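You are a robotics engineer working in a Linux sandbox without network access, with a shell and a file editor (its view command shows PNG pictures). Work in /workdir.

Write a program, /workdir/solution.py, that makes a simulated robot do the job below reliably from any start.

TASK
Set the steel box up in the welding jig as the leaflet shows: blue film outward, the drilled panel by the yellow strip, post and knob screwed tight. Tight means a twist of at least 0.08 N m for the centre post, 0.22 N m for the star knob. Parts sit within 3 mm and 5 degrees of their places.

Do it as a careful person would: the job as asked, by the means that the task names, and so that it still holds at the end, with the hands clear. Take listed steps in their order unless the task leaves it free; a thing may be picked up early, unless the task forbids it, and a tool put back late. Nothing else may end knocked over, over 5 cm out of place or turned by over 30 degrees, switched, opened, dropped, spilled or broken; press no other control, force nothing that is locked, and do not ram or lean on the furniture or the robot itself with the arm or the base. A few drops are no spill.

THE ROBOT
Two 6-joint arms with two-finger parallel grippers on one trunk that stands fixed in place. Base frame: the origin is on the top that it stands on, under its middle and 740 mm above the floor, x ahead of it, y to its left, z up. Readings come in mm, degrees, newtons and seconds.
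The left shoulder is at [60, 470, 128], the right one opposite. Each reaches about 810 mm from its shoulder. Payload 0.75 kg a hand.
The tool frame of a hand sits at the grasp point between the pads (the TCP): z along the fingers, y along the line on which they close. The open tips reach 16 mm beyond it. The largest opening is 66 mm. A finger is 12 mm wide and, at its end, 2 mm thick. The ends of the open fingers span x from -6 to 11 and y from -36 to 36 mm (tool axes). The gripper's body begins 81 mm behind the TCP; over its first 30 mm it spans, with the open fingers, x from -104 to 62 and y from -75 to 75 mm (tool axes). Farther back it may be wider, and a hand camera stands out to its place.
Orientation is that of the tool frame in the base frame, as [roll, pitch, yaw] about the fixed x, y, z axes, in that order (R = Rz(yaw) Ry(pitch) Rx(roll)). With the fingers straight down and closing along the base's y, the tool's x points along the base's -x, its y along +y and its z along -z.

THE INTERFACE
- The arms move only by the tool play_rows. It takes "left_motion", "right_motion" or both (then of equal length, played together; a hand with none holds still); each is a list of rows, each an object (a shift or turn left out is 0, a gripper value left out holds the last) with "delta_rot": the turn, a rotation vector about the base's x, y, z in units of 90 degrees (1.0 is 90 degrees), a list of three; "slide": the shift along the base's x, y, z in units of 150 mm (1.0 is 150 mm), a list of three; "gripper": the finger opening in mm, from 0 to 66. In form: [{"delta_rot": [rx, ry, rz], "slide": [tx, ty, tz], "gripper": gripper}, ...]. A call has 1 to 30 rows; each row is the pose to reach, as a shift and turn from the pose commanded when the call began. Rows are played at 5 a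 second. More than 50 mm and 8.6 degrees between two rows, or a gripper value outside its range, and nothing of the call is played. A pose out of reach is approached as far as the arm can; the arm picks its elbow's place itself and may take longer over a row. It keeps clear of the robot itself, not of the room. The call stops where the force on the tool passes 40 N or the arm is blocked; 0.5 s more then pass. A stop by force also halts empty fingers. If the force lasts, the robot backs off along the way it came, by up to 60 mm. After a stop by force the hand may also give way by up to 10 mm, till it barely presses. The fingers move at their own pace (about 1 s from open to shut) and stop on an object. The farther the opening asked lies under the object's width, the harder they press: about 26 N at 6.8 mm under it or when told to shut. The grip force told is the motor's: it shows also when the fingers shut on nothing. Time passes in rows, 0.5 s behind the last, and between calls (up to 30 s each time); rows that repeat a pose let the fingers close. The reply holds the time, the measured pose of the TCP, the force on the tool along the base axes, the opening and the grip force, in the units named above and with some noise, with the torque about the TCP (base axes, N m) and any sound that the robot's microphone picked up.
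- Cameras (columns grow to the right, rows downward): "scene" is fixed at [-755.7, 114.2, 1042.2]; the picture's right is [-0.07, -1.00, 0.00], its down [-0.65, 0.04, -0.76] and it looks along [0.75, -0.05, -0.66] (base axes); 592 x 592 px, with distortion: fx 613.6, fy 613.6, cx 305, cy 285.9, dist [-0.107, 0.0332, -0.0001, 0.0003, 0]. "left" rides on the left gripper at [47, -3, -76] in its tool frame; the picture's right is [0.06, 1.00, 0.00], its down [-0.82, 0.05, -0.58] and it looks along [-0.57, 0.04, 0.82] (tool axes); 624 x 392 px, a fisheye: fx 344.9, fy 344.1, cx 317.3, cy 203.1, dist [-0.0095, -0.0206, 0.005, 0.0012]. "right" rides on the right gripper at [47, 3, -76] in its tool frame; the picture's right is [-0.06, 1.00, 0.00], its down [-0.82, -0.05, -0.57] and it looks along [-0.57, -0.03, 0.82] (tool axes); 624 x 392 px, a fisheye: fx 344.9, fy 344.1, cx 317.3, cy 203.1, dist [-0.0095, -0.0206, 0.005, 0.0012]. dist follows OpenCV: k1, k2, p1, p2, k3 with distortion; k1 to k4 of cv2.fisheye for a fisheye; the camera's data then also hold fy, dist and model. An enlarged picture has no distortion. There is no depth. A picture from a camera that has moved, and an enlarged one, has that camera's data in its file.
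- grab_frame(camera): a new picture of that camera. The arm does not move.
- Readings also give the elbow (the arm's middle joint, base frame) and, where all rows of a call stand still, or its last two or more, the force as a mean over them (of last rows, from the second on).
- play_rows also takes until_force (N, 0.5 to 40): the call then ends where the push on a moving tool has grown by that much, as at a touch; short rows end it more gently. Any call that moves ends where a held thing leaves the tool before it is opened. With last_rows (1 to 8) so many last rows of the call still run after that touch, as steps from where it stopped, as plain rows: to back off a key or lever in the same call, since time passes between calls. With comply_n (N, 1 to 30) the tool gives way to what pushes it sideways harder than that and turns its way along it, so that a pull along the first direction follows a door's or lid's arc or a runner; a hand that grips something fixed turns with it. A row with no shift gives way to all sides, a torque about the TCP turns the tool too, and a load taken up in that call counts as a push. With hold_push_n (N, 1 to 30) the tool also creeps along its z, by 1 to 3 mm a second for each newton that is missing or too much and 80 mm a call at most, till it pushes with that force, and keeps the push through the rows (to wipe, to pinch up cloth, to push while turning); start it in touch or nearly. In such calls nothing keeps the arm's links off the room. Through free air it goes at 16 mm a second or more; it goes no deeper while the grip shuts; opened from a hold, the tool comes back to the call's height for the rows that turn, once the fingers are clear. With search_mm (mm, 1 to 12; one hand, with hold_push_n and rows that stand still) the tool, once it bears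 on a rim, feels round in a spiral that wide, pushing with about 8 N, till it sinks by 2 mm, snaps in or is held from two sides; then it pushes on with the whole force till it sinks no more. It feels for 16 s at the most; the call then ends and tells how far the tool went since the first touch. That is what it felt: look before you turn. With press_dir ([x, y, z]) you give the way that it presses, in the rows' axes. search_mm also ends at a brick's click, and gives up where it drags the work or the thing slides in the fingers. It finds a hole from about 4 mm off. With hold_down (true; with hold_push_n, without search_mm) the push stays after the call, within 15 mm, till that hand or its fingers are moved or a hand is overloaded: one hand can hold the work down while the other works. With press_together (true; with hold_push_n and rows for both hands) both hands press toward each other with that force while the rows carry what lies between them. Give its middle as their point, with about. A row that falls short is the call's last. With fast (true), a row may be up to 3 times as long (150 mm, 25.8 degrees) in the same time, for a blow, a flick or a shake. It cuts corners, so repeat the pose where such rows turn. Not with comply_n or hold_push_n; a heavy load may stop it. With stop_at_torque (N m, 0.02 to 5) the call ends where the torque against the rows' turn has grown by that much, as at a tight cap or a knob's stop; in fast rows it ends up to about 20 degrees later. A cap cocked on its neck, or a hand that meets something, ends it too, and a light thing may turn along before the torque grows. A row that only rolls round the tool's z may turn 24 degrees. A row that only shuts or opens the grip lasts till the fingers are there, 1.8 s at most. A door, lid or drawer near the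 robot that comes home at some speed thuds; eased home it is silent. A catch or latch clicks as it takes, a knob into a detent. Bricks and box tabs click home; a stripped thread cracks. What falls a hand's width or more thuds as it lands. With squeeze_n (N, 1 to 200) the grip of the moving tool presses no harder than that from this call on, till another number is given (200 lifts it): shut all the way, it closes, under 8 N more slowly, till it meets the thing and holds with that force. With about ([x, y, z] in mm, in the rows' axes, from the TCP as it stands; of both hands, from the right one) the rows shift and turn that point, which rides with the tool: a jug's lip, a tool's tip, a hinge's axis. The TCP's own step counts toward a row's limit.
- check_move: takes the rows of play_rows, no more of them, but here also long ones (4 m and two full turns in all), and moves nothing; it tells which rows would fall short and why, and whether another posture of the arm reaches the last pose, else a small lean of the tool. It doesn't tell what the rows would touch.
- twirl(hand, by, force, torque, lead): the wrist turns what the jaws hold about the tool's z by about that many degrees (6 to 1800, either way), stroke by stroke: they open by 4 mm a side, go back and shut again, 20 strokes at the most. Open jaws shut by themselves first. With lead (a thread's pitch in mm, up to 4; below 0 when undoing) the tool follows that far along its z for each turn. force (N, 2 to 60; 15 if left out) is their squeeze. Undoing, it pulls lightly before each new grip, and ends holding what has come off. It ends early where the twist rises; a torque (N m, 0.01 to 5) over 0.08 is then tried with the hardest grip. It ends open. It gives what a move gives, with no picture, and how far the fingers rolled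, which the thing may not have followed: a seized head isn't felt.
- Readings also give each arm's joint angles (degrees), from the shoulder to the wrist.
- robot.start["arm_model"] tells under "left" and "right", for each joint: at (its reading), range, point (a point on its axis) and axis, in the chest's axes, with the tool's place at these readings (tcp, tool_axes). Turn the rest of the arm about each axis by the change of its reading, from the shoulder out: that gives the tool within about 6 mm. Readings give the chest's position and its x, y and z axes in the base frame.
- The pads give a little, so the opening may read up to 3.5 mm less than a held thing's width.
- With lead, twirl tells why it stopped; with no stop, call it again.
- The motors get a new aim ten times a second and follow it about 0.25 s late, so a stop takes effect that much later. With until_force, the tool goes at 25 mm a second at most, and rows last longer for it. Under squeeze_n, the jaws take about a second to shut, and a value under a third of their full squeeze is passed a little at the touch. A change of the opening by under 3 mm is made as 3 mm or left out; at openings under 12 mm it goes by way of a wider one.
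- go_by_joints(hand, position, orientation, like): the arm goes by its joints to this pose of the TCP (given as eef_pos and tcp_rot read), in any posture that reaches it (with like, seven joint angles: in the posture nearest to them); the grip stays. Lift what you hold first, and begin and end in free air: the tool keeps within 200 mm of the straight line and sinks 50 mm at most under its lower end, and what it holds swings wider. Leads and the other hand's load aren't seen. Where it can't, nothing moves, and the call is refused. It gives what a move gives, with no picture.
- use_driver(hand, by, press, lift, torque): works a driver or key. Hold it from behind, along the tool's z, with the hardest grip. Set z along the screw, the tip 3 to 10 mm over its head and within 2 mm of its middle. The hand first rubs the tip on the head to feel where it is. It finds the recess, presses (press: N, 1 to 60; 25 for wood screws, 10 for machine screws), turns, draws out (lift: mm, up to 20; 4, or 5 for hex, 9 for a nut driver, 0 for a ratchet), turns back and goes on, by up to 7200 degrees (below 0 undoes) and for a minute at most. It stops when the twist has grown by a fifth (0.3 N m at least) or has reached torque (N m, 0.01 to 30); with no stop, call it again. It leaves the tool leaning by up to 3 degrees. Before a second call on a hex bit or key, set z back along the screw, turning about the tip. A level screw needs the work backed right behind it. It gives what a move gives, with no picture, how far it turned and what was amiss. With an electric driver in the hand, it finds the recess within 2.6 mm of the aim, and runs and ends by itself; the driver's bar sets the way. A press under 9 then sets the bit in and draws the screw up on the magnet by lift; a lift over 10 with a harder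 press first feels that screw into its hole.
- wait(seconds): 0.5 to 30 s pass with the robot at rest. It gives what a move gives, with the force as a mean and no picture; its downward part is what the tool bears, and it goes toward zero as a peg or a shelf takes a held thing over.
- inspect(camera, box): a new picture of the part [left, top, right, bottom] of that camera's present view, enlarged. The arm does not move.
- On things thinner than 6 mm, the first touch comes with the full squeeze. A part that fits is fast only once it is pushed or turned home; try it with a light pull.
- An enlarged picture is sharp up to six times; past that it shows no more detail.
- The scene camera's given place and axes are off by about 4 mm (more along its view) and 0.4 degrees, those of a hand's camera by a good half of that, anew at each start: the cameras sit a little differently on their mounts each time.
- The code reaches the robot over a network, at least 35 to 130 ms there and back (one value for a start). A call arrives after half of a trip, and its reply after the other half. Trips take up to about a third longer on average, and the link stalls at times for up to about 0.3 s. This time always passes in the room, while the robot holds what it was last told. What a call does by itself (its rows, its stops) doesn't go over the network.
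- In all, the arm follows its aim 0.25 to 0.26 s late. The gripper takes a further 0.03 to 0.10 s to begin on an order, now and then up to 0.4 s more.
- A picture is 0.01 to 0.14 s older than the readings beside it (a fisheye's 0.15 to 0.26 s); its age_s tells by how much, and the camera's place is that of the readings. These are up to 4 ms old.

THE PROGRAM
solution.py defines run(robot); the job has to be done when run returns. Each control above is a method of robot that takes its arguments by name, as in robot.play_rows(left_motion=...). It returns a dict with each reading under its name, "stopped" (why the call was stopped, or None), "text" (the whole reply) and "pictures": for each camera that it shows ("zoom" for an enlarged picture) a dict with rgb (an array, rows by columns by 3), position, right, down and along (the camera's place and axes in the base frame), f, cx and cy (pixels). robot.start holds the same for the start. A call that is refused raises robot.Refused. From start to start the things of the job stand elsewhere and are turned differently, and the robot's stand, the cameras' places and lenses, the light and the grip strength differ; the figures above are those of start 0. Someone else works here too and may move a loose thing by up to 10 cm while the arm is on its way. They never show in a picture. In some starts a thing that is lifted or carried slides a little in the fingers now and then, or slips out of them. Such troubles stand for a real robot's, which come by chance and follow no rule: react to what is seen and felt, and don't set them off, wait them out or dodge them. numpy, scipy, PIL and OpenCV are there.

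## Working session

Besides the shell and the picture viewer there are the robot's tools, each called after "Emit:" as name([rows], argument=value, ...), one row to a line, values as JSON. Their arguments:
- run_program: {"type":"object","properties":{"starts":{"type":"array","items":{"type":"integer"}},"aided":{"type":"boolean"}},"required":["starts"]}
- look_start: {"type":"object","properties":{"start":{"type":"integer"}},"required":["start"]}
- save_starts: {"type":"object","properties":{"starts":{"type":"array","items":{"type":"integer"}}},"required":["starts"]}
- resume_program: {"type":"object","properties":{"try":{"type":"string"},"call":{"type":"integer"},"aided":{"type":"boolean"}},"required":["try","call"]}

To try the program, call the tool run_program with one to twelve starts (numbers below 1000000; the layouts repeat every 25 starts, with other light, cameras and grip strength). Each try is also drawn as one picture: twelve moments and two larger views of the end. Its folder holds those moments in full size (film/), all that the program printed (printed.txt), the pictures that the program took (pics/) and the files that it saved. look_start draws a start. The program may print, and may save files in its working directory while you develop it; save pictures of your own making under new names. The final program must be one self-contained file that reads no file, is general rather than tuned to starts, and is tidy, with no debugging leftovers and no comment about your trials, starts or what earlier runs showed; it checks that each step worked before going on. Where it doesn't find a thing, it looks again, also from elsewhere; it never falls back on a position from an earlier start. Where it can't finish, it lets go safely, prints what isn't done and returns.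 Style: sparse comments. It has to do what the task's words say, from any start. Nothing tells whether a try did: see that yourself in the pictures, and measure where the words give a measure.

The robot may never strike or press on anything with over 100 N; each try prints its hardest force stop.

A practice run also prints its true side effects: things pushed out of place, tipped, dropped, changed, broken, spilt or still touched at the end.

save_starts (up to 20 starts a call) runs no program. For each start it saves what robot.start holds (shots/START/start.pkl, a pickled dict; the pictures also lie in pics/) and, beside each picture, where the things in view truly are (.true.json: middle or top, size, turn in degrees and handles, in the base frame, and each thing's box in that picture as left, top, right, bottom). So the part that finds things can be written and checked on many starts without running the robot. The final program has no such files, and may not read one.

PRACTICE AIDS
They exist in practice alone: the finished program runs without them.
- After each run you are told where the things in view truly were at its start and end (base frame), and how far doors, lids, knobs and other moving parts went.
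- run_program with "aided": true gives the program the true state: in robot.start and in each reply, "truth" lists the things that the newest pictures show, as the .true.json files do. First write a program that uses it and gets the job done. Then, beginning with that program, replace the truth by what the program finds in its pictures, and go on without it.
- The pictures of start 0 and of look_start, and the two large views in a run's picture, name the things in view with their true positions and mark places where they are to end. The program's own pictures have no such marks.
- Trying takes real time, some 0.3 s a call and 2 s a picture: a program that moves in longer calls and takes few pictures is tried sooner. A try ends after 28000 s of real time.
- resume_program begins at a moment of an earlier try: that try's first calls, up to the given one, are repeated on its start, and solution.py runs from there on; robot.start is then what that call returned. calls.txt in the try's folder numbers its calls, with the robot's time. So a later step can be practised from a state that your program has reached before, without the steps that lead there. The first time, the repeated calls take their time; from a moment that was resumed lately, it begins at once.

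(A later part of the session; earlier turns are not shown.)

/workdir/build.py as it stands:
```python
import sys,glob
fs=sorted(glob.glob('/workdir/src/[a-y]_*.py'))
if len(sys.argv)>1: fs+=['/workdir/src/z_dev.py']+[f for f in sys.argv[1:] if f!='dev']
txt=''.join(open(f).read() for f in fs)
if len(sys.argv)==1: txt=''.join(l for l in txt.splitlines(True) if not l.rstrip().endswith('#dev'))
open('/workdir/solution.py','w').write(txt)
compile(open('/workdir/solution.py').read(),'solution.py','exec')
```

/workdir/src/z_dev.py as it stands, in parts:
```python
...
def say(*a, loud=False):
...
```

```bash
cd /workdir; cp -r src backups/15; python3 build.py && python3 lint.py; awk 'length>120' solution.py; python3 build.py dev; grep -c "no way" runs/05[12]*/say.txt | tr '\n' ' '
```

```text
undefined names set()
unknown attributes {'wait', 'play_rows', 'Refused', '_replace', 'inspect', 'check_move', 'grab_frame', 'go_by_joints'}
unused set()
runs/051_start120/say.txt:0 runs/051_start121/say.txt:0 runs/051_start122/say.txt:0 runs/051_start123/say.txt:0 runs/051_start124/say.txt:0 runs/051_start125/say.txt:0 runs/051_start126/say.txt:0 runs/051_start127/say.txt:0 runs/051_start128/say.txt:0 runs/051_start129/say.txt:0 runs/052_start128/say.txt:0 runs/052_start130/say.txt:0 runs/052_start131/say.txt:0 runs/052_start132/say.txt:1 runs/052_start133/say.txt:0 runs/052_start134/say.txt:0 runs/052_start135/say.txt:0 runs/052_start136/say.txt:0 runs/052_start137/say.txt:0 runs/052_start138/say.txt:0 
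```

Emit:
run_program(starts=[132,139,140,141,142,143,144,145,146,147], aided=true)

```text
start 132: the program ran to its end; ended at 1200 s after 785 calls; force stops 0; side effects: none; picture: runs/053_start132/film.png
truly, at the start (base frame, mm): slotted block middle [124.0, 119.0, 14.0], turned -98.0 degrees; drilled side panel middle [429.0, 510.0, 45.0], turned -35.0 degrees; slotted block middle [201.0, 82.0, 14.0], turned 44.0 degrees; short side panel middle [402.0, 472.0, 45.0], turned -35.0 degrees; slotted block middle [257.0, 29.0, 14.0], turned 71.0 degrees; long side panel middle [455.0, 548.0, 45.0], turned -35.0 degrees; slotted block middle [0.0, 188.0, 14.0], turned 63.0 degrees; short side panel middle [376.0, 434.0, 45.0], turned -35.0 degrees; purge ring middle [462.0, 380.0, 7.0], turned 41.0 degrees; top cover middle [215.0, -154.0, 15.0], turned 80.0 degrees; thrust washer middle [686.0, 494.0, 5.0], turned 6.0 degrees; centre post middle [629.0, 428.0, 70.0], turned -145.0 degrees; star knob middle [663.0, 279.0, 12.0], turned -124.0 degrees; leaflet middle [495.0, 36.0, 133.0], turned -131.0 degrees; panel rack middle [415.0, 491.0, 14.0], turned -125.0 degrees; peg board middle [567.0, 386.0, 12.0], turned -145.0 degrees
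truly, at the end (base frame, mm): drilled side panel middle [279.0, 287.0, 56.0], turned -136.0 degrees; slotted block middle [253.0, 189.0, 30.0], turned -45.0 degrees; short side panel middle [261.0, 197.0, 56.0], turned -45.0 degrees; slotted block middle [270.0, 295.0, 30.0], turned -135.0 degrees; long side panel middle [351.0, 214.0, 56.0], turned 45.0 degrees; slotted block middle [359.0, 207.0, 30.0], turned 45.0 degrees; short side panel middle [369.0, 304.0, 56.0], turned 135.0 degrees; top cover middle [316.0, 251.0, 98.0], turned 45.0 degrees; thrust washer middle [316.0, 251.0, 118.0], turned -103.0 degrees; centre post middle [315.0, 251.0, 75.0], turned 79.0 degrees; star knob middle [315.0, 251.0, 135.0], turned 118.0 degrees; leaflet middle [495.0, 36.0, 133.0], turned -131.0 degrees; panel rack middle [415.0, 491.0, 14.0], turned -125.0 degrees; peg board middle [567.0, 386.0, 12.0], turned -145.0 degrees
276 v24 TIGHT centre post 0.19
641 v74 TROUBLE the short panel does not go home
1196 v111 TIGHT star knob 0.37
1196 v111 DONE
real 1034 s, sim 1200 s, cpu 149 s, peak 329 MB

start 139: the program ran to its end; ended at 1427 s after 869 calls; force stops 0; side effects: none; picture: runs/053_start139/film.png
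truly, at the start (base frame, mm): slotted block middle [92.0, 177.0, 14.0], turned 32.0 degrees; drilled side panel middle [556.0, 481.0, 45.0], turned -48.0 degrees; slotted block middle [224.0, 49.0, 14.0], turned -84.0 degrees; short side panel middle [522.0, 451.0, 45.0], turned -48.0 degrees; slotted block middle [382.0, 70.0, 14.0], turned 18.0 degrees; long side panel middle [590.0, 512.0, 45.0], turned -48.0 degrees; slotted block middle [104.0, 86.0, 14.0], turned 16.0 degrees; short side panel middle [488.0, 420.0, 45.0], turned -48.0 degrees; purge ring middle [518.0, 297.0, 7.0], turned 7.0 degrees; top cover middle [238.0, -186.0, 15.0], turned -31.0 degrees; thrust washer middle [391.0, 501.0, 5.0], turned -149.0 degrees; centre post middle [721.0, 456.0, 70.0], turned -107.0 degrees; star knob middle [756.0, 289.0, 12.0], turned 72.0 degrees; leaflet middle [564.0, 25.0, 133.0], turned -134.0 degrees; panel rack middle [539.0, 466.0, 14.0], turned -138.0 degrees
truly, at the end (base frame, mm): slotted block middle [253.0, 189.0, 30.0], turned -45.0 degrees; drilled side panel middle [279.0, 287.0, 56.0], turned -135.0 degrees; slotted block middle [271.0, 295.0, 30.0], turned -135.0 degrees; short side panel middle [369.0, 305.0, 56.0], turned 135.0 degrees; slotted block middle [359.0, 207.0, 30.0], turned 46.0 degrees; long side panel middle [350.0, 215.0, 56.0], turned 45.0 degrees; slotted block middle [377.0, 313.0, 30.0], turned 135.0 degrees; short side panel middle [261.0, 197.0, 56.0], turned -45.0 degrees; purge ring middle [315.0, 250.0, 23.0], turned -111.0 degrees; top cover middle [314.0, 250.0, 98.0], turned 44.0 degrees; thrust washer middle [315.0, 251.0, 118.0], turned 60.0 degrees; centre post middle [315.0, 251.0, 75.0], turned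 120.0 degrees; star knob middle [315.0, 251.0, 135.0], turned 109.0 degrees; leaflet middle [564.0, 25.0, 133.0], turned -134.0 degrees; panel rack middle [539.0, 466.0, 14.0], turned -138.0 degrees
278 v24 TIGHT centre post 0.17
757 v92 TROUBLE the washer cannot be taken where it lies
1423 v126 TIGHT star knob 0.54
1423 v126 DONE
real 1222 s, sim 1427 s, cpu 218 s, peak 330 MB

start 140: the program ran to its end; ended at 1162 s after 790 calls; force stops 0; side effects: none; picture: runs/053_start140/film.png
truly, at the start (base frame, mm): slotted block middle [47.0, 140.0, 14.0], turned 110.0 degrees; drilled side panel middle [503.0, 448.0, 45.0], turned -30.0 degrees; slotted block middle [80.0, 251.0, 14.0], turned 75.0 degrees; short side panel middle [480.0, 409.0, 45.0], turned -30.0 degrees; slotted block middle [413.0, 126.0, 14.0], turned -41.0 degrees; long side panel middle [526.0, 488.0, 45.0], turned -30.0 degrees; slotted block middle [325.0, 14.0, 14.0], turned -179.0 degrees; short side panel middle [457.0, 369.0, 45.0], turned -30.0 degrees; purge ring middle [743.0, 483.0, 7.0], turned 102.0 degrees; top cover middle [218.0, -127.0, 15.0], turned -88.0 degrees; thrust washer middle [529.0, 285.0, 5.0], turned 143.0 degrees; centre post middle [735.0, 419.0, 70.0], turned -151.0 degrees; star knob middle [558.0, 230.0, 12.0], turned -78.0 degrees; leaflet middle [552.0, 7.0, 133.0], turned -135.0 degrees; panel rack middle [492.0, 429.0, 14.0], turned -120.0 degrees
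truly, at the end (base frame, mm): slotted block middle [359.0, 207.0, 30.0], turned 44.0 degrees; drilled side panel middle [278.0, 288.0, 56.0], turned -135.0 degrees; short side panel middle [260.0, 198.0, 56.0], turned -45.0 degrees; slotted block middle [270.0, 296.0, 30.0], turned -135.0 degrees; slotted block middle [253.0, 189.0, 30.0], turned -45.0 degrees; short side panel middle [368.0, 305.0, 56.0], turned 135.0 degrees; purge ring middle [314.0, 250.0, 23.0], turned -49.0 degrees; top cover middle [316.0, 252.0, 98.0], turned 45.0 degrees; thrust washer middle [315.0, 252.0, 118.0], turned 157.0 degrees; star knob middle [315.0, 251.0, 135.0], turned 130.0 degrees; panel rack middle [492.0, 429.0, 14.0], turned -120.0 degrees; leaflet middle [552.0, 7.0, 133.0], turned -135.0 degrees
259 v24 TIGHT centre post 0.19
1158 v103 TIGHT star knob 0.37
1158 v103 DONE
real 929 s, sim 1162 s, cpu 112 s, peak 332 MB

start 141: the program ran to its end; ended at 1298 s after 878 calls; force stops 0; side effects: none; picture: runs/053_start141/film.png
truly, at the start (base frame, mm): slotted block middle [36.0, 238.0, 14.0], turned -102.0 degrees; drilled side panel middle [475.0, 572.0, 45.0], turned -37.0 degrees; slotted block middle [396.0, 188.0, 14.0], turned 123.0 degrees; short side panel middle [447.0, 535.0, 45.0], turned -37.0 degrees; slotted block middle [241.0, 81.0, 14.0], turned 0.0 degrees; long side panel middle [502.0, 608.0, 45.0], turned -37.0 degrees; slotted block middle [113.0, 161.0, 14.0], turned 100.0 degrees; short side panel middle [420.0, 498.0, 45.0], turned -37.0 degrees; purge ring middle [513.0, 271.0, 13.0], turned 127.0 degrees; top cover middle [166.0, -172.0, 15.0], turned -67.0 degrees; thrust washer middle [727.0, 433.0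, 5.0], turned -26.0 degrees; centre post middle [602.0, 445.0, 70.0], turned -126.0 degrees; star knob middle [459.0, 313.0, 15.0], turned 23.0 degrees; peg board middle [558.0, 384.0, 12.0], turned -126.0 degrees; panel rack middle [461.0, 553.0, 14.0], turned -127.0 degrees; leaflet middle [495.0, 44.0, 133.0], turned -137.0 degrees
truly, at the end (base frame, mm): drilled side panel middle [243.0, 323.0, 56.0], turned -136.0 degrees; slotted block middle [235.0, 331.0, 30.0], turned -135.0 degrees; short side panel middle [225.0, 233.0, 56.0], turned -45.0 degrees; slotted block middle [217.0, 224.0, 30.0], turned -45.0 degrees; long side panel middle [315.0, 250.0, 56.0], turned 45.0 degrees; slotted block middle [324.0, 242.0, 30.0], turned 45.0 degrees; short side panel middle [333.0, 340.0, 56.0], turned 135.0 degrees; purge ring middle [280.0, 286.0, 23.0], turned -25.0 degrees; top cover middle [279.0, 286.0, 98.0], turned -135.0 degrees; thrust washer middle [279.0, 286.0, 118.0], turned -104.0 degrees; centre post middle [279.0, 286.0, 75.0], turned -112.0 degrees; star knob middle [279.0, 286.0, 135.0], turned 54.0 degrees; leaflet middle [495.0, 44.0, 133.0], turned -137.0 degrees; peg board middle [557.0, 384.0, 12.0], turned -126.0 degrees; panel rack middle [460.0, 553.0, 14.0], turned -127.0 degrees
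260 v23 TIGHT centre post 0.18
409 v36 TROUBLE the arm was stopped on its way
754 v90 TROUBLE the short panel does not go home
792 v97 TROUBLE the short panel does not go home
1294 v123 TIGHT star knob 0.38
1294 v123 DONE
real 1141 s, sim 1298 s, cpu 168 s, peak 323 MB

start 142: the program ran to its end; ended at 1250 s after 795 calls; force stops 0; side effects: none; picture: runs/053_start142/film.png
truly, at the start (base frame, mm): slotted block middle [95.0, 178.0, 14.0], turned -44.0 degrees; drilled side panel middle [477.0, 472.0, 45.0], turned -31.0 degrees; slotted block middle [251.0, 17.0, 14.0], turned -115.0 degrees; short side panel middle [453.0, 433.0, 45.0], turned -31.0 degrees; slotted block middle [202.0, 78.0, 14.0], turned -41.0 degrees; long side panel middle [500.0, 512.0, 45.0], turned -31.0 degrees; slotted block middle [115.0, 14.0, 14.0], turned -58.0 degrees; short side panel middle [429.0, 393.0, 45.0], turned -31.0 degrees; purge ring middle [663.0, 273.0, 7.0], turned -152.0 degrees; top cover middle [278.0, -169.0, 15.0], turned -25.0 degrees; thrust washer middle [780.0, 228.0, 5.0], turned 59.0 degrees; centre post middle [656.0, 429.0, 70.0], turned -127.0 degrees; star knob middle [516.0, 247.0, 12.0], turned 86.0 degrees; leaflet middle [517.0, 50.0, 133.0], turned -135.0 degrees; panel rack middle [465.0, 453.0, 14.0], turned -121.0 degrees; peg board middle [611.0, 370.0, 12.0], turned -127.0 degrees
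truly, at the end (base frame, mm): slotted block middle [253.0, 189.0, 30.0], turned -45.0 degrees; drilled side panel middle [279.0, 288.0, 56.0], turned -135.0 degrees; slotted block middle [271.0, 295.0, 30.0], turned -134.0 degrees; short side panel middle [261.0, 198.0, 56.0], turned -45.0 degrees; slotted block middle [359.0, 207.0, 30.0], turned 45.0 degrees; slotted block middle [377.0, 313.0, 30.0], turned 135.0 degrees; short side panel middle [368.0, 305.0, 56.0], turned 135.0 degrees; top cover middle [314.0, 252.0, 98.0], turned -135.0 degrees; thrust washer middle [314.0, 252.0, 118.0], turned -166.0 degrees; centre post middle [315.0, 251.0, 75.0], turned 99.0 degrees; star knob middle [315.0, 251.0, 135.0], turned 6.0 degrees; leaflet middle [517.0, 50.0, 133.0], turned -135.0 degrees; panel rack middle [465.0, 452.0, 14.0], turned -121.0 degrees; peg board middle [610.0, 370.0, 12.0], turned -127.0 degrees
261 v24 TIGHT centre post 0.19
1246 v109 TIGHT star knob 0.36
1246 v109 DONE
real 1197 s, sim 1250 s, cpu 236 s, peak 331 MB

start 143: the program ran to its end; ended at 1126 s after 762 calls; force stops 0; side effects: none; picture: runs/053_start143/film.png
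truly, at the start (base frame, mm): slotted block middle [271.0, 27.0, 14.0], turned -57.0 degrees; drilled side panel middle [491.0, 461.0, 45.0], turned -57.0 degrees; slotted block middle [111.0, 313.0, 14.0], turned -59.0 degrees; short side panel middle [453.0, 436.0, 45.0], turned -57.0 degrees; slotted block middle [192.0, 84.0, 14.0], turned 73.0 degrees; long side panel middle [530.0, 486.0, 45.0], turned -57.0 degrees; slotted block middle [137.0, 156.0, 14.0], turned -151.0 degrees; short side panel middle [414.0, 411.0, 45.0], turned -57.0 degrees; purge ring middle [671.0, 315.0, 19.0], turned 51.0 degrees; top cover middle [198.0, -181.0, 15.0], turned -105.0 degrees; thrust washer middle [637.0, 517.0, 5.0], turned -125.0 degrees; centre post middle [724.0, 435.0, 70.0], turned -108.0 degrees; star knob middle [549.0, 299.0, 12.0], turned -19.0 degrees; panel rack middle [472.0, 449.0, 14.0], turned -147.0 degrees
truly, at the end (base frame, mm): slotted block middle [271.0, 295.0, 30.0], turned -135.0 degrees; drilled side panel middle [279.0, 287.0, 56.0], turned -136.0 degrees; slotted block middle [252.0, 189.0, 30.0], turned -45.0 degrees; short side panel middle [261.0, 198.0, 56.0], turned -45.0 degrees; slotted block middle [359.0, 207.0, 30.0], turned 45.0 degrees; long side panel middle [350.0, 215.0, 56.0], turned 45.0 degrees; short side panel middle [369.0, 305.0, 56.0], turned 135.0 degrees; top cover middle [316.0, 251.0, 98.0], turned -136.0 degrees; thrust washer middle [315.0, 252.0, 118.0], turned 113.0 degrees; centre post middle [315.0, 251.0, 75.0], turned 117.0 degrees; star knob middle [315.0, 251.0, 135.0], turned 129.0 degrees; panel rack middle [471.0, 448.0, 14.0], turned -147.0 degrees; leaflet middle [535.0, 9.0, 133.0],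 turned -131.0 degrees
259 v25 TIGHT centre post 0.24
279 v26 TROUBLE the arm was stopped on its way
1122 v108 TIGHT star knob 0.33
1122 v108 DONE
real 944 s, sim 1126 s, cpu 122 s, peak 332 MB

start 144: the program ran to its end; ended at 1170 s after 825 calls; force stops 0; side effects: none; picture: runs/053_start144/film.png
truly, at the start (base frame, mm): slotted block middle [31.0, 265.0, 14.0], turned -152.0 degrees; drilled side panel middle [499.0, 518.0, 45.0], turned -29.0 degrees; slotted block middle [273.0, 1.0, 14.0], turned -95.0 degrees; short side panel middle [477.0, 478.0, 45.0], turned -29.0 degrees; slotted block middle [383.0, 93.0, 14.0], turned 16.0 degrees; long side panel middle [522.0, 558.0, 45.0], turned -29.0 degrees; slotted block middle [76.0, 187.0, 14.0], turned 132.0 degrees; short side panel middle [454.0, 438.0, 45.0], turned -29.0 degrees; purge ring middle [506.0, 303.0, 7.0], turned -171.0 degrees; top cover middle [161.0, -81.0, 15.0], turned -37.0 degrees; thrust washer middle [706.0, 336.0, 5.0], turned 157.0 degrees; centre post middle [660.0, 475.0, 70.0], turned -127.0 degrees; star knob middle [658.0, 262.0, 12.0], turned -128.0 degrees; leaflet middle [530.0, 26.0, 133.0], turned -135.0 degrees; panel rack middle [488.0, 498.0, 14.0], turned -119.0 degrees; peg board middle [614.0, 415.0, 12.0], turned -127.0 degrees
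truly, at the end (base frame, mm): slotted block middle [377.0, 313.0, 30.0], turned 135.0 degrees; drilled side panel middle [279.0, 288.0, 56.0], turned -135.0 degrees; slotted block middle [253.0, 189.0, 30.0], turned -45.0 degrees; short side panel middle [369.0, 305.0, 56.0], turned 135.0 degrees; slotted block middle [271.0, 295.0, 30.0], turned -135.0 degrees; slotted block middle [359.0, 207.0, 30.0], turned 46.0 degrees; short side panel middle [261.0, 198.0, 56.0], turned -45.0 degrees; top cover middle [315.0, 252.0, 98.0], turned 45.0 degrees; thrust washer middle [314.0, 251.0, 118.0], turned 35.0 degrees; centre post middle [315.0, 251.0, 75.0], turned 97.0 degrees; star knob middle [315.0, 251.0, 135.0], turned -5.0 degrees; leaflet middle [530.0, 26.0, 133.0], turned -135.0 degrees; panel rack middle [488.0, 498.0, 14.0], turned -119.0 degrees; peg board middle [614.0, 415.0, 12.0], turned -127.0 degrees
260 v24 TIGHT centre post 0.18
718 v91 TROUBLE the cover does not go home
825 v103 TROUBLE the arm was stopped on its way
1166 v112 TIGHT star knob 0.36
1166 v112 DONE
real 986 s, sim 1170 s, cpu 121 s, peak 334 MB

start 145: the program ran to its end; ended at 1218 s after 827 calls; force stops 0; side effects: none; picture: runs/053_start145/film.png
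truly, at the start (base frame, mm): slotted block middle [160.0, 353.0, 14.0], turned 174.0 degrees; drilled side panel middle [458.0, 530.0, 45.0], turned -32.0 degrees; slotted block middle [54.0, 107.0, 14.0], turned 119.0 degrees; short side panel middle [434.0, 491.0, 45.0], turned -32.0 degrees; slotted block middle [108.0, 187.0, 14.0], turned -20.0 degrees; long side panel middle [483.0, 569.0, 45.0], turned -32.0 degrees; slotted block middle [174.0, 10.0, 14.0], turned -138.0 degrees; short side panel middle [410.0, 452.0, 45.0], turned -32.0 degrees; purge ring middle [436.0, 159.0, 7.0], turned -3.0 degrees; top cover middle [243.0, -92.0, 15.0], turned 134.0 degrees; thrust washer middle [675.0, 437.0, 17.0], turned 13.0 degrees; centre post middle [669.0, 486.0, 70.0], turned -115.0 degrees; star knob middle [655.0, 270.0, 12.0], turned 85.0 degrees; panel rack middle [446.0, 511.0, 14.0], turned -122.0 degrees
truly, at the end (base frame, mm): slotted block middle [359.0, 206.0, 30.0], turned 45.0 degrees; drilled side panel middle [279.0, 288.0, 56.0], turned -135.0 degrees; slotted block middle [377.0, 313.0, 30.0], turned 135.0 degrees; short side panel middle [261.0, 198.0, 56.0], turned -45.0 degrees; slotted block middle [253.0, 189.0, 30.0], turned -45.0 degrees; slotted block middle [271.0, 295.0, 30.0], turned -135.0 degrees; short side panel middle [369.0, 305.0, 56.0], turned 135.0 degrees; top cover middle [315.0, 252.0, 98.0], turned -135.0 degrees; thrust washer middle [315.0, 251.0, 118.0], turned -91.0 degrees; centre post middle [315.0, 251.0, 75.0], turned 111.0 degrees; star knob middle [315.0, 251.0, 135.0], turned -173.0 degrees; leaflet middle [544.0, 22.0, 133.0], turned -135.0 degrees; panel rack middle [446.0, 511.0, 14.0], turned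 -122.0 degrees; peg board middle [637.0, 418.0, 12.0], turned -115.0 degrees
248 v24 TIGHT centre post 0.25
644 v83 TROUBLE the short panel does not go home
1214 v115 TIGHT star knob 0.36
1214 v115 DONE
real 1047 s, sim 1218 s, cpu 134 s, peak 332 MB

start 146: the program ran to its end; ended at 1460 s after 928 calls; force stops 0; side effects: none; picture: runs/053_start146/film.png
truly, at the start (base frame, mm): slotted block middle [508.0, 228.0, 14.0], turned 4.0 degrees; drilled side panel middle [535.0, 498.0, 45.0], turned -42.0 degrees; slotted block middle [57.0, 231.0, 14.0], turned -115.0 degrees; short side panel middle [504.0, 464.0, 45.0], turned -42.0 degrees; slotted block middle [93.0, 135.0, 14.0], turned -132.0 degrees; long side panel middle [567.0, 532.0, 45.0], turned -42.0 degrees; slotted block middle [330.0, 49.0, 14.0], turned 167.0 degrees; short side panel middle [473.0, 430.0, 45.0], turned -42.0 degrees; purge ring middle [688.0, 353.0, 19.0], turned 105.0 degrees; top cover middle [183.0, -69.0, 15.0], turned 112.0 degrees; thrust washer middle [749.0, 549.0, 5.0], turned 77.0 degrees; centre post middle [736.0, 407.0, 70.0], turned -110.0 degrees; star knob middle [698.0, 207.0, 18.0], turned 12.0 degrees; leaflet middle [550.0, 28.0, 133.0], turned -135.0 degrees; panel rack middle [520.0, 481.0, 14.0], turned -132.0 degrees; peg board middle [710.0, 337.0, 12.0], turned -110.0 degrees
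truly, at the end (base frame, mm): slotted block middle [359.0, 207.0, 30.0], turned 46.0 degrees; drilled side panel middle [279.0, 287.0, 56.0], turned -135.0 degrees; slotted block middle [270.0, 295.0, 30.0], turned -135.0 degrees; short side panel middle [369.0, 304.0, 56.0], turned 135.0 degrees; slotted block middle [377.0, 313.0, 30.0], turned 136.0 degrees; slotted block middle [253.0, 189.0, 30.0], turned -45.0 degrees; short side panel middle [262.0, 197.0, 56.0], turned -45.0 degrees; top cover middle [316.0, 250.0, 98.0], turned -135.0 degrees; thrust washer middle [315.0, 250.0, 118.0], turned -11.0 degrees; centre post middle [315.0, 251.0, 75.0], turned 116.0 degrees; star knob middle [315.0, 251.0, 135.0], turned -67.0 degrees; leaflet middle [550.0, 28.0, 133.0], turned -135.0 degrees; panel rack middle [520.0, 481.0, 14.0], turned -132.0 degrees
88 v19 TROUBLE the centre post cannot be taken where it lies
297 v26 TIGHT centre post 0.20
505 v52 TROUBLE the drilled panel does not come free
563 v62 TROUBLE the drilled panel does not go home
584 v69 TROUBLE the drilled panel does not go home
914 v118 TROUBLE the star knob cannot be taken where it lies
1457 v134 TIGHT star knob 0.46
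1457 v134 DONE
real 1221 s, sim 1460 s, cpu 210 s, peak 334 MB

start 147: the program ran to its end; ended at 1305 s after 857 calls; force stops 0; side effects: none; picture: runs/053_start147/film.png
truly, at the start (base frame, mm): slotted block middle [329.0, -18.0, 14.0], turned 132.0 degrees; drilled side panel middle [458.0, 575.0, 45.0], turned -32.0 degrees; slotted block middle [116.0, 154.0, 14.0], turned -162.0 degrees; short side panel middle [433.0, 536.0, 45.0], turned -32.0 degrees; slotted block middle [463.0, 158.0, 14.0], turned -47.0 degrees; long side panel middle [482.0, 614.0, 45.0], turned -32.0 degrees; slotted block middle [121.0, 29.0, 14.0], turned -157.0 degrees; short side panel middle [409.0, 497.0, 45.0], turned -32.0 degrees; purge ring middle [776.0, 381.0, 7.0], turned -50.0 degrees; top cover middle [197.0, -112.0, 15.0], turned 50.0 degrees; thrust washer middle [753.0, 586.0, 5.0], turned -3.0 degrees; centre post middle [625.0, 477.0, 70.0], turned -113.0 degrees; star knob middle [651.0, 322.0, 12.0], turned -177.0 degrees; panel rack middle [446.0, 556.0, 14.0], turned -122.0 degrees; peg board middle [596.0, 408.0, 12.0], turned -113.0 degrees
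truly, at the end (base frame, mm): slotted block middle [289.0, 225.0, 30.0], turned -45.0 degrees; drilled side panel middle [314.0, 323.0, 56.0], turned -134.0 degrees; slotted block middle [306.0, 330.0, 30.0], turned -134.0 degrees; short side panel middle [296.0, 233.0, 56.0], turned -45.0 degrees; slotted block middle [395.0, 242.0, 30.0], turned 45.0 degrees; long side panel middle [387.0, 250.0, 56.0], turned 45.0 degrees; slotted block middle [412.0, 348.0, 30.0], turned 135.0 degrees; short side panel middle [403.0, 340.0, 56.0], turned 135.0 degrees; top cover middle [351.0, 286.0, 98.0], turned 45.0 degrees; thrust washer middle [351.0, 287.0, 118.0], turned -65.0 degrees; centre post middle [350.0, 286.0, 75.0], turned 112.0 degrees; star knob middle [350.0, 286.0, 135.0], turned 24.0 degrees; leaflet middle [600.0, 72.0, 133.0], turned -133.0 degrees; peg board middle [597.0, 408.0, 12.0], turned -113.0 degrees; panel rack middle [446.0, 556.0, 14.0], turned -122.0 degrees
260 v25 TIGHT centre post 0.24
1301 v111 TIGHT star knob 0.36
1301 v111 DONE
real 1039 s, sim 1305 s, cpu 149 s, peak 341 MB
```

```bash
cd /workdir; grep -c "no way" runs/053*/say.txt | tr '\n' ' '; echo; grep -h "REPLY" runs/053*/say.txt | cut -c1-110; for x in 139:757 146:88 146:914; do s=${x%:*}; t=${x#*:}; echo "== $s"; grep -n "^$t .*TROUBLE" runs/053_start$s/say.txt | head -1 | cut -d: -f1 | { read n; sed -n "$((n-5)),$((n+9))p" runs/053_start$s/say.txt | cut -c1-150; }; done; python3 - <<'E'
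import glob,re,collections
for r in ('049','051','052','053'):
    c=collections.Counter(m for f in glob.glob('/workdir/runs/%s_*/say.txt'%r) for m in re.findall(r' go (\d+)',open(f).read())); print(r,sorted(c.items()))
E
```

```text
runs/053_start132/say.txt:0 runs/053_start139/say.txt:0 runs/053_start140/say.txt:0 runs/053_start141/say.txt:0 runs/053_start142/say.txt:0 runs/053_start143/say.txt:0 runs/053_start144/say.txt:0 runs/053_start145/say.txt:0 runs/053_start146/say.txt:0 runs/053_start147/say.txt:0 
249 v23 REPLY stopped in row 13 (left hand): the torque grew by the amount asked; the commanded pose is now th
1104 v110 REPLY stopped in row 7 (left hand): the torque grew by the amount asked; the commanded pose is now t
1138 v110 REPLY stopped in row 3 (left hand): the torque grew by the amount asked; the commanded pose is now t
1326 v125 REPLY stopped in row 8 (left hand): the torque grew by the amount asked; the commanded pose is now t
232 v23 REPLY stopped in row 12 (left hand): the torque grew by the amount asked; the commanded pose is now th
1070 v102 REPLY stopped in row 5 (left hand): the torque grew by the amount asked; the commanded pose is now t
1109 v102 REPLY stopped in row 2 (left hand): the torque grew by the amount asked; the commanded pose is now t
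233 v22 REPLY stopped in row 11 (left hand): the torque grew by the amount asked; the commanded pose is now th
409 v36 REPLY stopped in row 4 (left hand): the held thing left the tool; the commanded pose is now the measur
1204 v122 REPLY stopped in row 5 (left hand): the torque grew by the amount asked; the commanded pose is now t
1235 v122 REPLY stopped in row 3 (left hand): the torque grew by the amount asked; the commanded pose is now t
1173 v108 REPLY stopped in row 7 (left hand): the torque grew by the amount asked; the commanded pose is now t
239 v24 REPLY stopped in row 12 (left hand): the torque grew by the amount asked; the commanded pose is now th
279 v26 REPLY stopped in row 6 (left hand): the held thing left the tool; the commanded pose is now the measur
1047 v107 REPLY stopped in row 7 (left hand): the torque grew by the amount asked; the commanded pose is now t
1086 v107 REPLY stopped in row 2 (left hand): the torque grew by the amount asked; the commanded pose is now t
825 v103 REPLY stopped in row 21 (left hand): the held thing left the tool; the commanded pose is now the meas
1078 v111 REPLY stopped in row 6 (left hand): the torque grew by the amount asked; the commanded pose is now t
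1108 v111 REPLY stopped in row 2 (left hand): the torque grew by the amount asked; the commanded pose is now t
237 v23 REPLY stopped in row 11 (left hand): the torque grew by the amount asked; the commanded pose is now th
1125 v114 REPLY stopped in row 5 (left hand): the torque grew by the amount asked; the commanded pose is now t
1155 v114 REPLY stopped in row 3 (left hand): the torque grew by the amount asked; the commanded pose is now t
268 v25 REPLY stopped in row 12 (left hand): the torque grew by the amount asked; the commanded pose is now th
505 v52 REPLY stopped in row 5 (left hand): the held thing left the tool; the commanded pose is now the measur
1366 v133 REPLY stopped in row 5 (left hand): the torque grew by the amount asked; the commanded pose is now t
1402 v133 REPLY stopped in row 3 (left hand): the torque grew by the amount asked; the commanded pose is now t
236 v24 REPLY stopped in row 12 (left hand): the torque grew by the amount asked; the commanded pose is now th
1228 v110 REPLY stopped in row 7 (left hand): the torque grew by the amount asked; the commanded pose is now t
== 139
   TRUTH top cover [314.0 250.0 98.0] y44 t0
757 v91 anchor 0.95 472 [-0.0 -0.8 -0.2 -0.1 0.0 0.0]
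757 v92 afar 0.86 1232 [1.9 1.4 -1.6 0.2 0.1 0.1]
757 v92 check cover 2 0.84 616 [1.1 0.5 -0.3 -0.2 0.1 -0.6] loose 0.84 616 [1.1 0.6 -0.3 -0.2 0.0 -0.6]
757 v92 MOUNTED cover
757 v92 TROUBLE the washer cannot be taken where it lies
757 v92 recover 33.70 False
790 v92 go 1
796 v93 go 1
800 v94 go 1
806 v95 go 1
811 v96 go 1
815 v97 go 1
821 v98 go 1
827 v99 go 1
== 146
65 v18 found star knob(703,202,17.6 t90 y-165)
65 v18 lost []
65 v18 plan centre post(739,412,68.9 t0 y-0) cost 3.2 width 16 opening 32 lean 37  [-5.9 59.4 40.0 3.8 44.1 -8.8]
65 v18 go 1
88 v19 review centre post(739,412,68.9 t0 y-0) 0.83 324 [220.1 -4.7 7.9 -125.8 2.4 125.6]
88 v19 TROUBLE the centre post cannot be taken where it lies
88 v19 recover 32.00 False
122 v19 go 1
124 v20 plan centre post(738,413,68.8 t0 y-0) cost 3.2 width 16 opening 32 lean 37  [-5.8 59.0 40.8 3.9 43.5 -8.8]
124 v20 go 1
127 v21 review centre post(738,413,68.8 t0 y-0) 0.83 312 [0.0 -0.4 0.1 0.3 -0.3 -0.0]
127 v21 review washer(750,554,4.4 t0 y-0) 0.84 132 [-0.6 -0.5 0.0 0.2 -0.1 0.0]
139 v21 creep 1.16 2.45 [0.5 -0.2 -0.6 -0.3 1.3 -0.1]
140 v21 creep 1.09 0.49 [-0.1 0.4 -0.9 -0.0 2.8 -0.4]
143 v21 at grip [-0.6 -0.4 -0.3 0.2 0.4 -0.1]
== 146
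896 v117 review star knob(704,202,17.5 t90 y-166) 0.90 152 [0.4 0.1 -0.5 0.4 0.7 -0.0]
896 v117 review leaflet(555,32,131.0 t0 y-135) 0.91 63 [0.4 2.9 0.1 -0.1 -0.1 0.1]
896 v117 go 1
914 v118 review star knob(703,201,17.6 t91 y-166) 0.80 151 [0.2 -1.4 -1.0 -0.6 -0.8 0.1]
914 v118 review peg board(716,343,4.5 t0 y70) 0.96 128 [-3.5 0.8 -0.8 -0.1 -0.1 0.1]
914 v118 TROUBLE the star knob cannot be taken where it lies
914 v118 recover 65.60 False
931 v118 go 1
934 v119 go 1
938 v120 go 1
944 v121 found star knob(701,213,17.5 t90 y12)
944 v121 plan star knob(701,213,17.5 t90 y12) cost 10.4 width 19 opening 35 lean 55 BOLD 2.7 [-8.1 75.9 25.4 -57.1 62.8 84.0]
944 v121 go 1
962 v122 review star knob(701,213,17.5 t90 y12) 0.80 207 [0.1 -0.3 2.7 -0.3 1.2 -0.2]
962 v122 review leaflet(557,30,131.1 t0 y-135) 0.98 51 [0.9 1.9 0.1 -0.1 -0.0 0.2]
049 [('1', 339), ('2', 101), ('3', 100), ('4', 1)]
051 [('1', 328), ('2', 97), ('3', 78), ('5', 2)]
052 [('1', 316), ('2', 111), ('3', 100)]
053 [('1', 352), ('2', 90), ('3', 81), ('4', 2), ('5', 2)]
```

```bash
cd /workdir; cat t70.py | head -30; python3 t70.py | tail -70 | cut -c1-150
```

```text
import glob,re
for f in sorted(glob.glob('runs/0[234]*_start*/say.txt')):
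    L=open(f).read().splitlines()
    for i,l in enumerate(L):
        if 'left the tool' in l:
            j=i
            while j>0 and 'gripped' not in L[j]: j-=1
            k=j
            while k>0 and ' plan ' not in L[k]: k-=1
            name=re.search(r'plan ([a-z ]+)',L[k])
            tr=[x.strip() for x in L[i:i+12] if 'TRUTH' in x][:1]
            print(f.split('/')[1], name and name.group(1), 'dt',int(l.split()[0])-int(L[j].split()[0]), re.search(r'row \d+',l).group(0), 'lifted' if any('lifted' in x for x in L[j:i]) else 'lifting', tr)
024_start2 purge ring dt 2 row 5 lifting []
025_start0 drilled panel dt 1 row 5 lifting []
025_start2 short panel dt 1 row 5 lifting []
025_start2 short panel dt 2 row 5 lifting []
026_start2 slotted block dt 5 row 7 lifted []
027_start0 slotted block dt 5 row 12 lifted ['TRUTH slotted block [345.0 227.0 37.0] y44 t90']
028_start0 slotted block dt 7 row 24 lifted ['TRUTH slotted block [353.0 286.0 37.0] y135 t90']
028_start0 slotted block dt 3 row 6 lifted []
028_start2 purge ring dt 1 row 5 lifting ['TRUTH purge ring [596.0 296.0 19.0] y19 t0']
028_start2 purge ring dt 1 row 5 lifting ['TRUTH purge ring [596.0 298.0 19.0] y20 t0']
028_start2 purge ring dt 2 row 5 lifting ['TRUTH purge ring [597.0 297.0 19.0] y24 t0']
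030_start18 slotted block dt 4 row 5 lifted ['TRUTH slotted block [121.0 301.0 14.0] y-61 t0']
030_start18 slotted block dt 9 row 3 lifted ['TRUTH slotted block [280.0 279.0 37.0] y-143 t24']
030_start6 slotted block dt 4 row 6 lifted ['TRUTH slotted block [292.0 7.0 14.0] y158 t0']
033_start12 slotted block dt 4 row 8 lifted ['TRUTH slotted block [85.0 288.0 14.0] y-76 t0']
033_start12 short panel dt 1 row 5 lifting []
033_start15 drilled panel dt 1 row 5 lifting []
033_start19 slotted block dt 4 row 4 lifted ['TRUTH slotted block [73.0 183.0 14.0] y138 t0']
034_start12 purge ring dt 1 row 5 lifting ['TRUTH purge ring [469.0 316.0 7.0] y134 t0']
034_start12 slotted block dt 2 row 5 lifting ['TRUTH slotted block [88.0 290.0 14.0] y-78 t0']
034_start25 cover dt 4 row 5 lifted ['TRUTH top cover [155.0 -86.0 15.0] y-30 t0']
034_start30 slotted block dt 2 row 5 lifting ['TRUTH slotted block [-17.0 149.0 14.0] y-146 t0']
034_start7 slotted block dt 4 row 5 lifted ['TRUTH slotted block [131.0 117.0 14.0] y-107 t0']
035_start34 washer dt 7 row 18 lifted ['TRUTH thrust washer [470.0 227.0 5.0] y-129 t0']
035_start38 slotted block dt 1 row 5 lifting ['TRUTH slotted block [110.0 13.0 14.0] y-143 t0']
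035_start42 slotted block dt 4 row 5 lifted ['TRUTH slotted block [340.0 488.0 14.0] y-9 t0']
037_start24 slotted block dt 4 row 11 lifted ['TRUTH slotted block [210.0 41.0 30.0] y40 t0']
037_start32 slotted block dt 1 row 5 lifting []
038_start24 slotted block dt 3 row 4 lifted ['TRUTH slotted block [113.0 -23.0 14.0] y102 t0']
040_start24 purge ring dt 3 row 5 lifted ['TRUTH purge ring [720.0 362.0 7.0] y54 t0']
041_start75 long panel dt 2 row 5 lifting ['TRUTH long side panel [494.0 513.0 45.0] y-62 t2']
041_start75 star knob dt 7 row 22 lifted ['TRUTH star knob [203.0 -25.0 12.0] y45 t180']
041_start77 slotted block dt 2 row 5 lifting ['TRUTH slotted block [254.0 3.0 14.0] y-142 t0']
041_start78 slotted block dt 3 row 5 lifted ['TRUTH slotted block [103.0 0.0 14.0] y35 t0']
041_start79 slotted block dt 5 row 9 lifted ['TRUTH slotted block [138.0 113.0 14.0] y-176 t0']
041_start79 short panel dt 4 row 7 lifted ['TRUTH short side panel [421.0 464.0 29.0] y-16 t90']
041_start83 short panel dt 2 row 5 lifting ['TRUTH short side panel [351.0 472.0 45.0] y-46 t4']
041_start84 purge ring dt 2 row 5 lifting []
041_start84 slotted block dt 5 row 11 lifted ['TRUTH slotted block [257.0 217.0 37.0] y-76 t90']
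041_start87 slotted block dt 17 row 3 lifted ['TRUTH slotted block [358.0 207.0 30.0] y46 t0']
042_start89 cover dt 1 row 5 lifting []
042_start92 short panel dt 1 row 5 lifting []
043_start52 slotted block dt 3 row 4 lifted ['TRUTH slotted block [151.0 330.0 14.0] y-53 t0']
043_start53 long panel dt 4 row 9 lifted ['TRUTH short side panel [442.0 478.0 45.0] y-13 t4']
043_start92 slotted block dt 8 row 4 lifted ['TRUTH slotted block [358.0 206.0 30.0] y46 t0']
046_start61 slotted block dt 1 row 5 lifting ['TRUTH slotted block [82.0 204.0 14.0] y-29 t0']
046_start62 slotted block dt 4 row 5 lifted ['TRUTH slotted block [147.0 110.0 14.0] y159 t0']
047_start70 slotted block dt 17 row 3 lifted ['TRUTH slotted block [359.0 207.0 30.0] y45 t0']
048_start66 slotted block dt 3 row 6 lifted ['TRUTH slotted block [54.0 311.0 14.0] y-35 t0']
049_start103 drilled panel dt 17 row 3 lifted ['TRUTH drilled side panel [243.0 252.0 56.0] y-135 t0']
049_start104 drilled panel dt 3 row 4 lifted ['TRUTH drilled side panel [443.0 513.0 45.0] y-15 t0']
049_start107 slotted block dt 8 row 3 lifted ['TRUTH slotted block [359.0 207.0 30.0] y45 t0']
049_start107 long panel dt 2 row 5 lifting ['TRUTH long side panel [454.0 547.0 45.0] y-35 t2']
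049_start107 short panel dt 2 row 5 lifting ['TRUTH short side panel [376.0 436.0 45.0] y-35 t2']
049_start107 short panel dt 2 row 5 lifting ['TRUTH short side panel [403.0 472.0 45.0] y-35 t2']
049_start107 washer dt 8 row 26 lifted ['TRUTH thrust washer [632.0 381.0 12.0] y-162 t147']
```

```bash
cd /workdir; for r in 041_start79 043_start53; do echo == $r; n=$(grep -n "left the tool" runs/$r/say.txt | tail -1 | cut -d: -f1); sed -n "$((n-4)),$((n+14))p" runs/$r/say.txt | cut -c1-140; tail -3 runs/$r/say.txt | cut -c1-140; done; sed -n 1,338p src/h_find.py | grep -n "^def "
```

```text
== 041_start79
791 v84 at grip [-0.2 0.4 -1.1 0.1 -0.4 -0.0]
793 v84 gripped 1.40 [-0.1 0.3 -1.1 0.1 -0.4 -0.2]
795 v84 lifted [1.2 0.3 0.5 0.0 -0.1 -0.3] 1.40
795 v84 go 3
797 v84 REPLY stopped in row 7 (left hand): the held thing left the tool; the commanded pose is now the measured one stopped in row 7 (left 
797 v84 TROUBLE the arm was stopped on its way
800 v84 recover 12.00 False
802 v84 go 1
   TRUTH short side panel [421.0 464.0 29.0] y-16 t90
804 v85 go 1
807 v86 go 1
813 v87 rack 0.67 441 [-0.6 -0.3 -0.1 -0.0 -0.2 0.1]
813 v87 go 1
818 v88 go 1
822 v89 go 1
828 v90 rack 0.67 444 [-0.1 0.3 -0.2 -0.0 -0.2 0.0]
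828 v90 go 1
834 v91 go 1
836 v92 go 1
1967 v397 go 1
1971 v398 go 1
1977 v399 rack 0.67 447 [0.3 -0.0 -0.5 0.0 -0.1 0.1]
== 043_start53
524 v59 at grip [0.1 0.5 0.1 0.4 -0.7 0.1]
526 v59 gripped 1.30 [-1.3 -0.0 0.2 0.4 -0.4 -0.1]
527 v59 lifted [-0.9 -0.3 -0.7 -0.1 0.3 -0.5] 1.30
527 v59 go 3
530 v59 REPLY stopped in row 9 (left hand): the held thing left the tool; the commanded pose is now the measured one stopped in row 9 (left 
530 v59 TROUBLE the arm was stopped on its way
533 v59 recover 12.00 False
535 v59 go 1
   TRUTH short side panel [442.0 478.0 45.0] y-13 t4
   TRUTH long side panel [476.0 452.0 41.0] y-14 t30
537 v60 go 1
541 v61 go 1
546 v62 rack 0.78 839 [-1.0 -0.9 0.4 -0.3 0.4 -0.2]
546 v62 go 1
551 v63 go 1
554 v64 go 1
560 v65 rack 0.80 855 [-0.1 0.0 -0.3 -0.2 0.1 0.0]
560 v65 go 1
565 v66 go 1
1413 v324 go 1
1416 v325 go 1
1422 v326 rack 0.80 856 [-0.1 0.0 -0.4 -0.1 -0.0 -0.0]
16:def blobs(view, colour, level, least, others=()):
32:def long_axis(P):
36:def find_jig(view, jig):
49:def find_fingertips(view, opening):
62:def find_leaflet(views, leaflet, centre):
91:def shown(view, thing, T, others):
101:def coloured(view, thing, T, others):
108:def polish(view, thing, T, others, sigma=None):
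119:def to_ground(view, thing, T, levels):
125:def grounded(view, thing, fit, levels, others):
137:def polish_propped(view, thing, T, others, levels):
151:def polish_standing(view, panel, others):
162:def fit_at(view, thing, spot, reach, levels, others):
194:def fit_near(views, part, T, others):
211:def fit_anew(view, thing, levels, others):
219:def tumbled(view, thing, spot, level, others):
231:def find_things(views, thing, world, count=1):
268:def clearest(views, thing, T, others, count):
274:def find_on_peg(views, post, world):
285:def find_on_jig(views, post, world):
298:def levelled(T, height=0.0):
302:def find_rack(views, world):
324:def sort_panels(views, panels, world):
```

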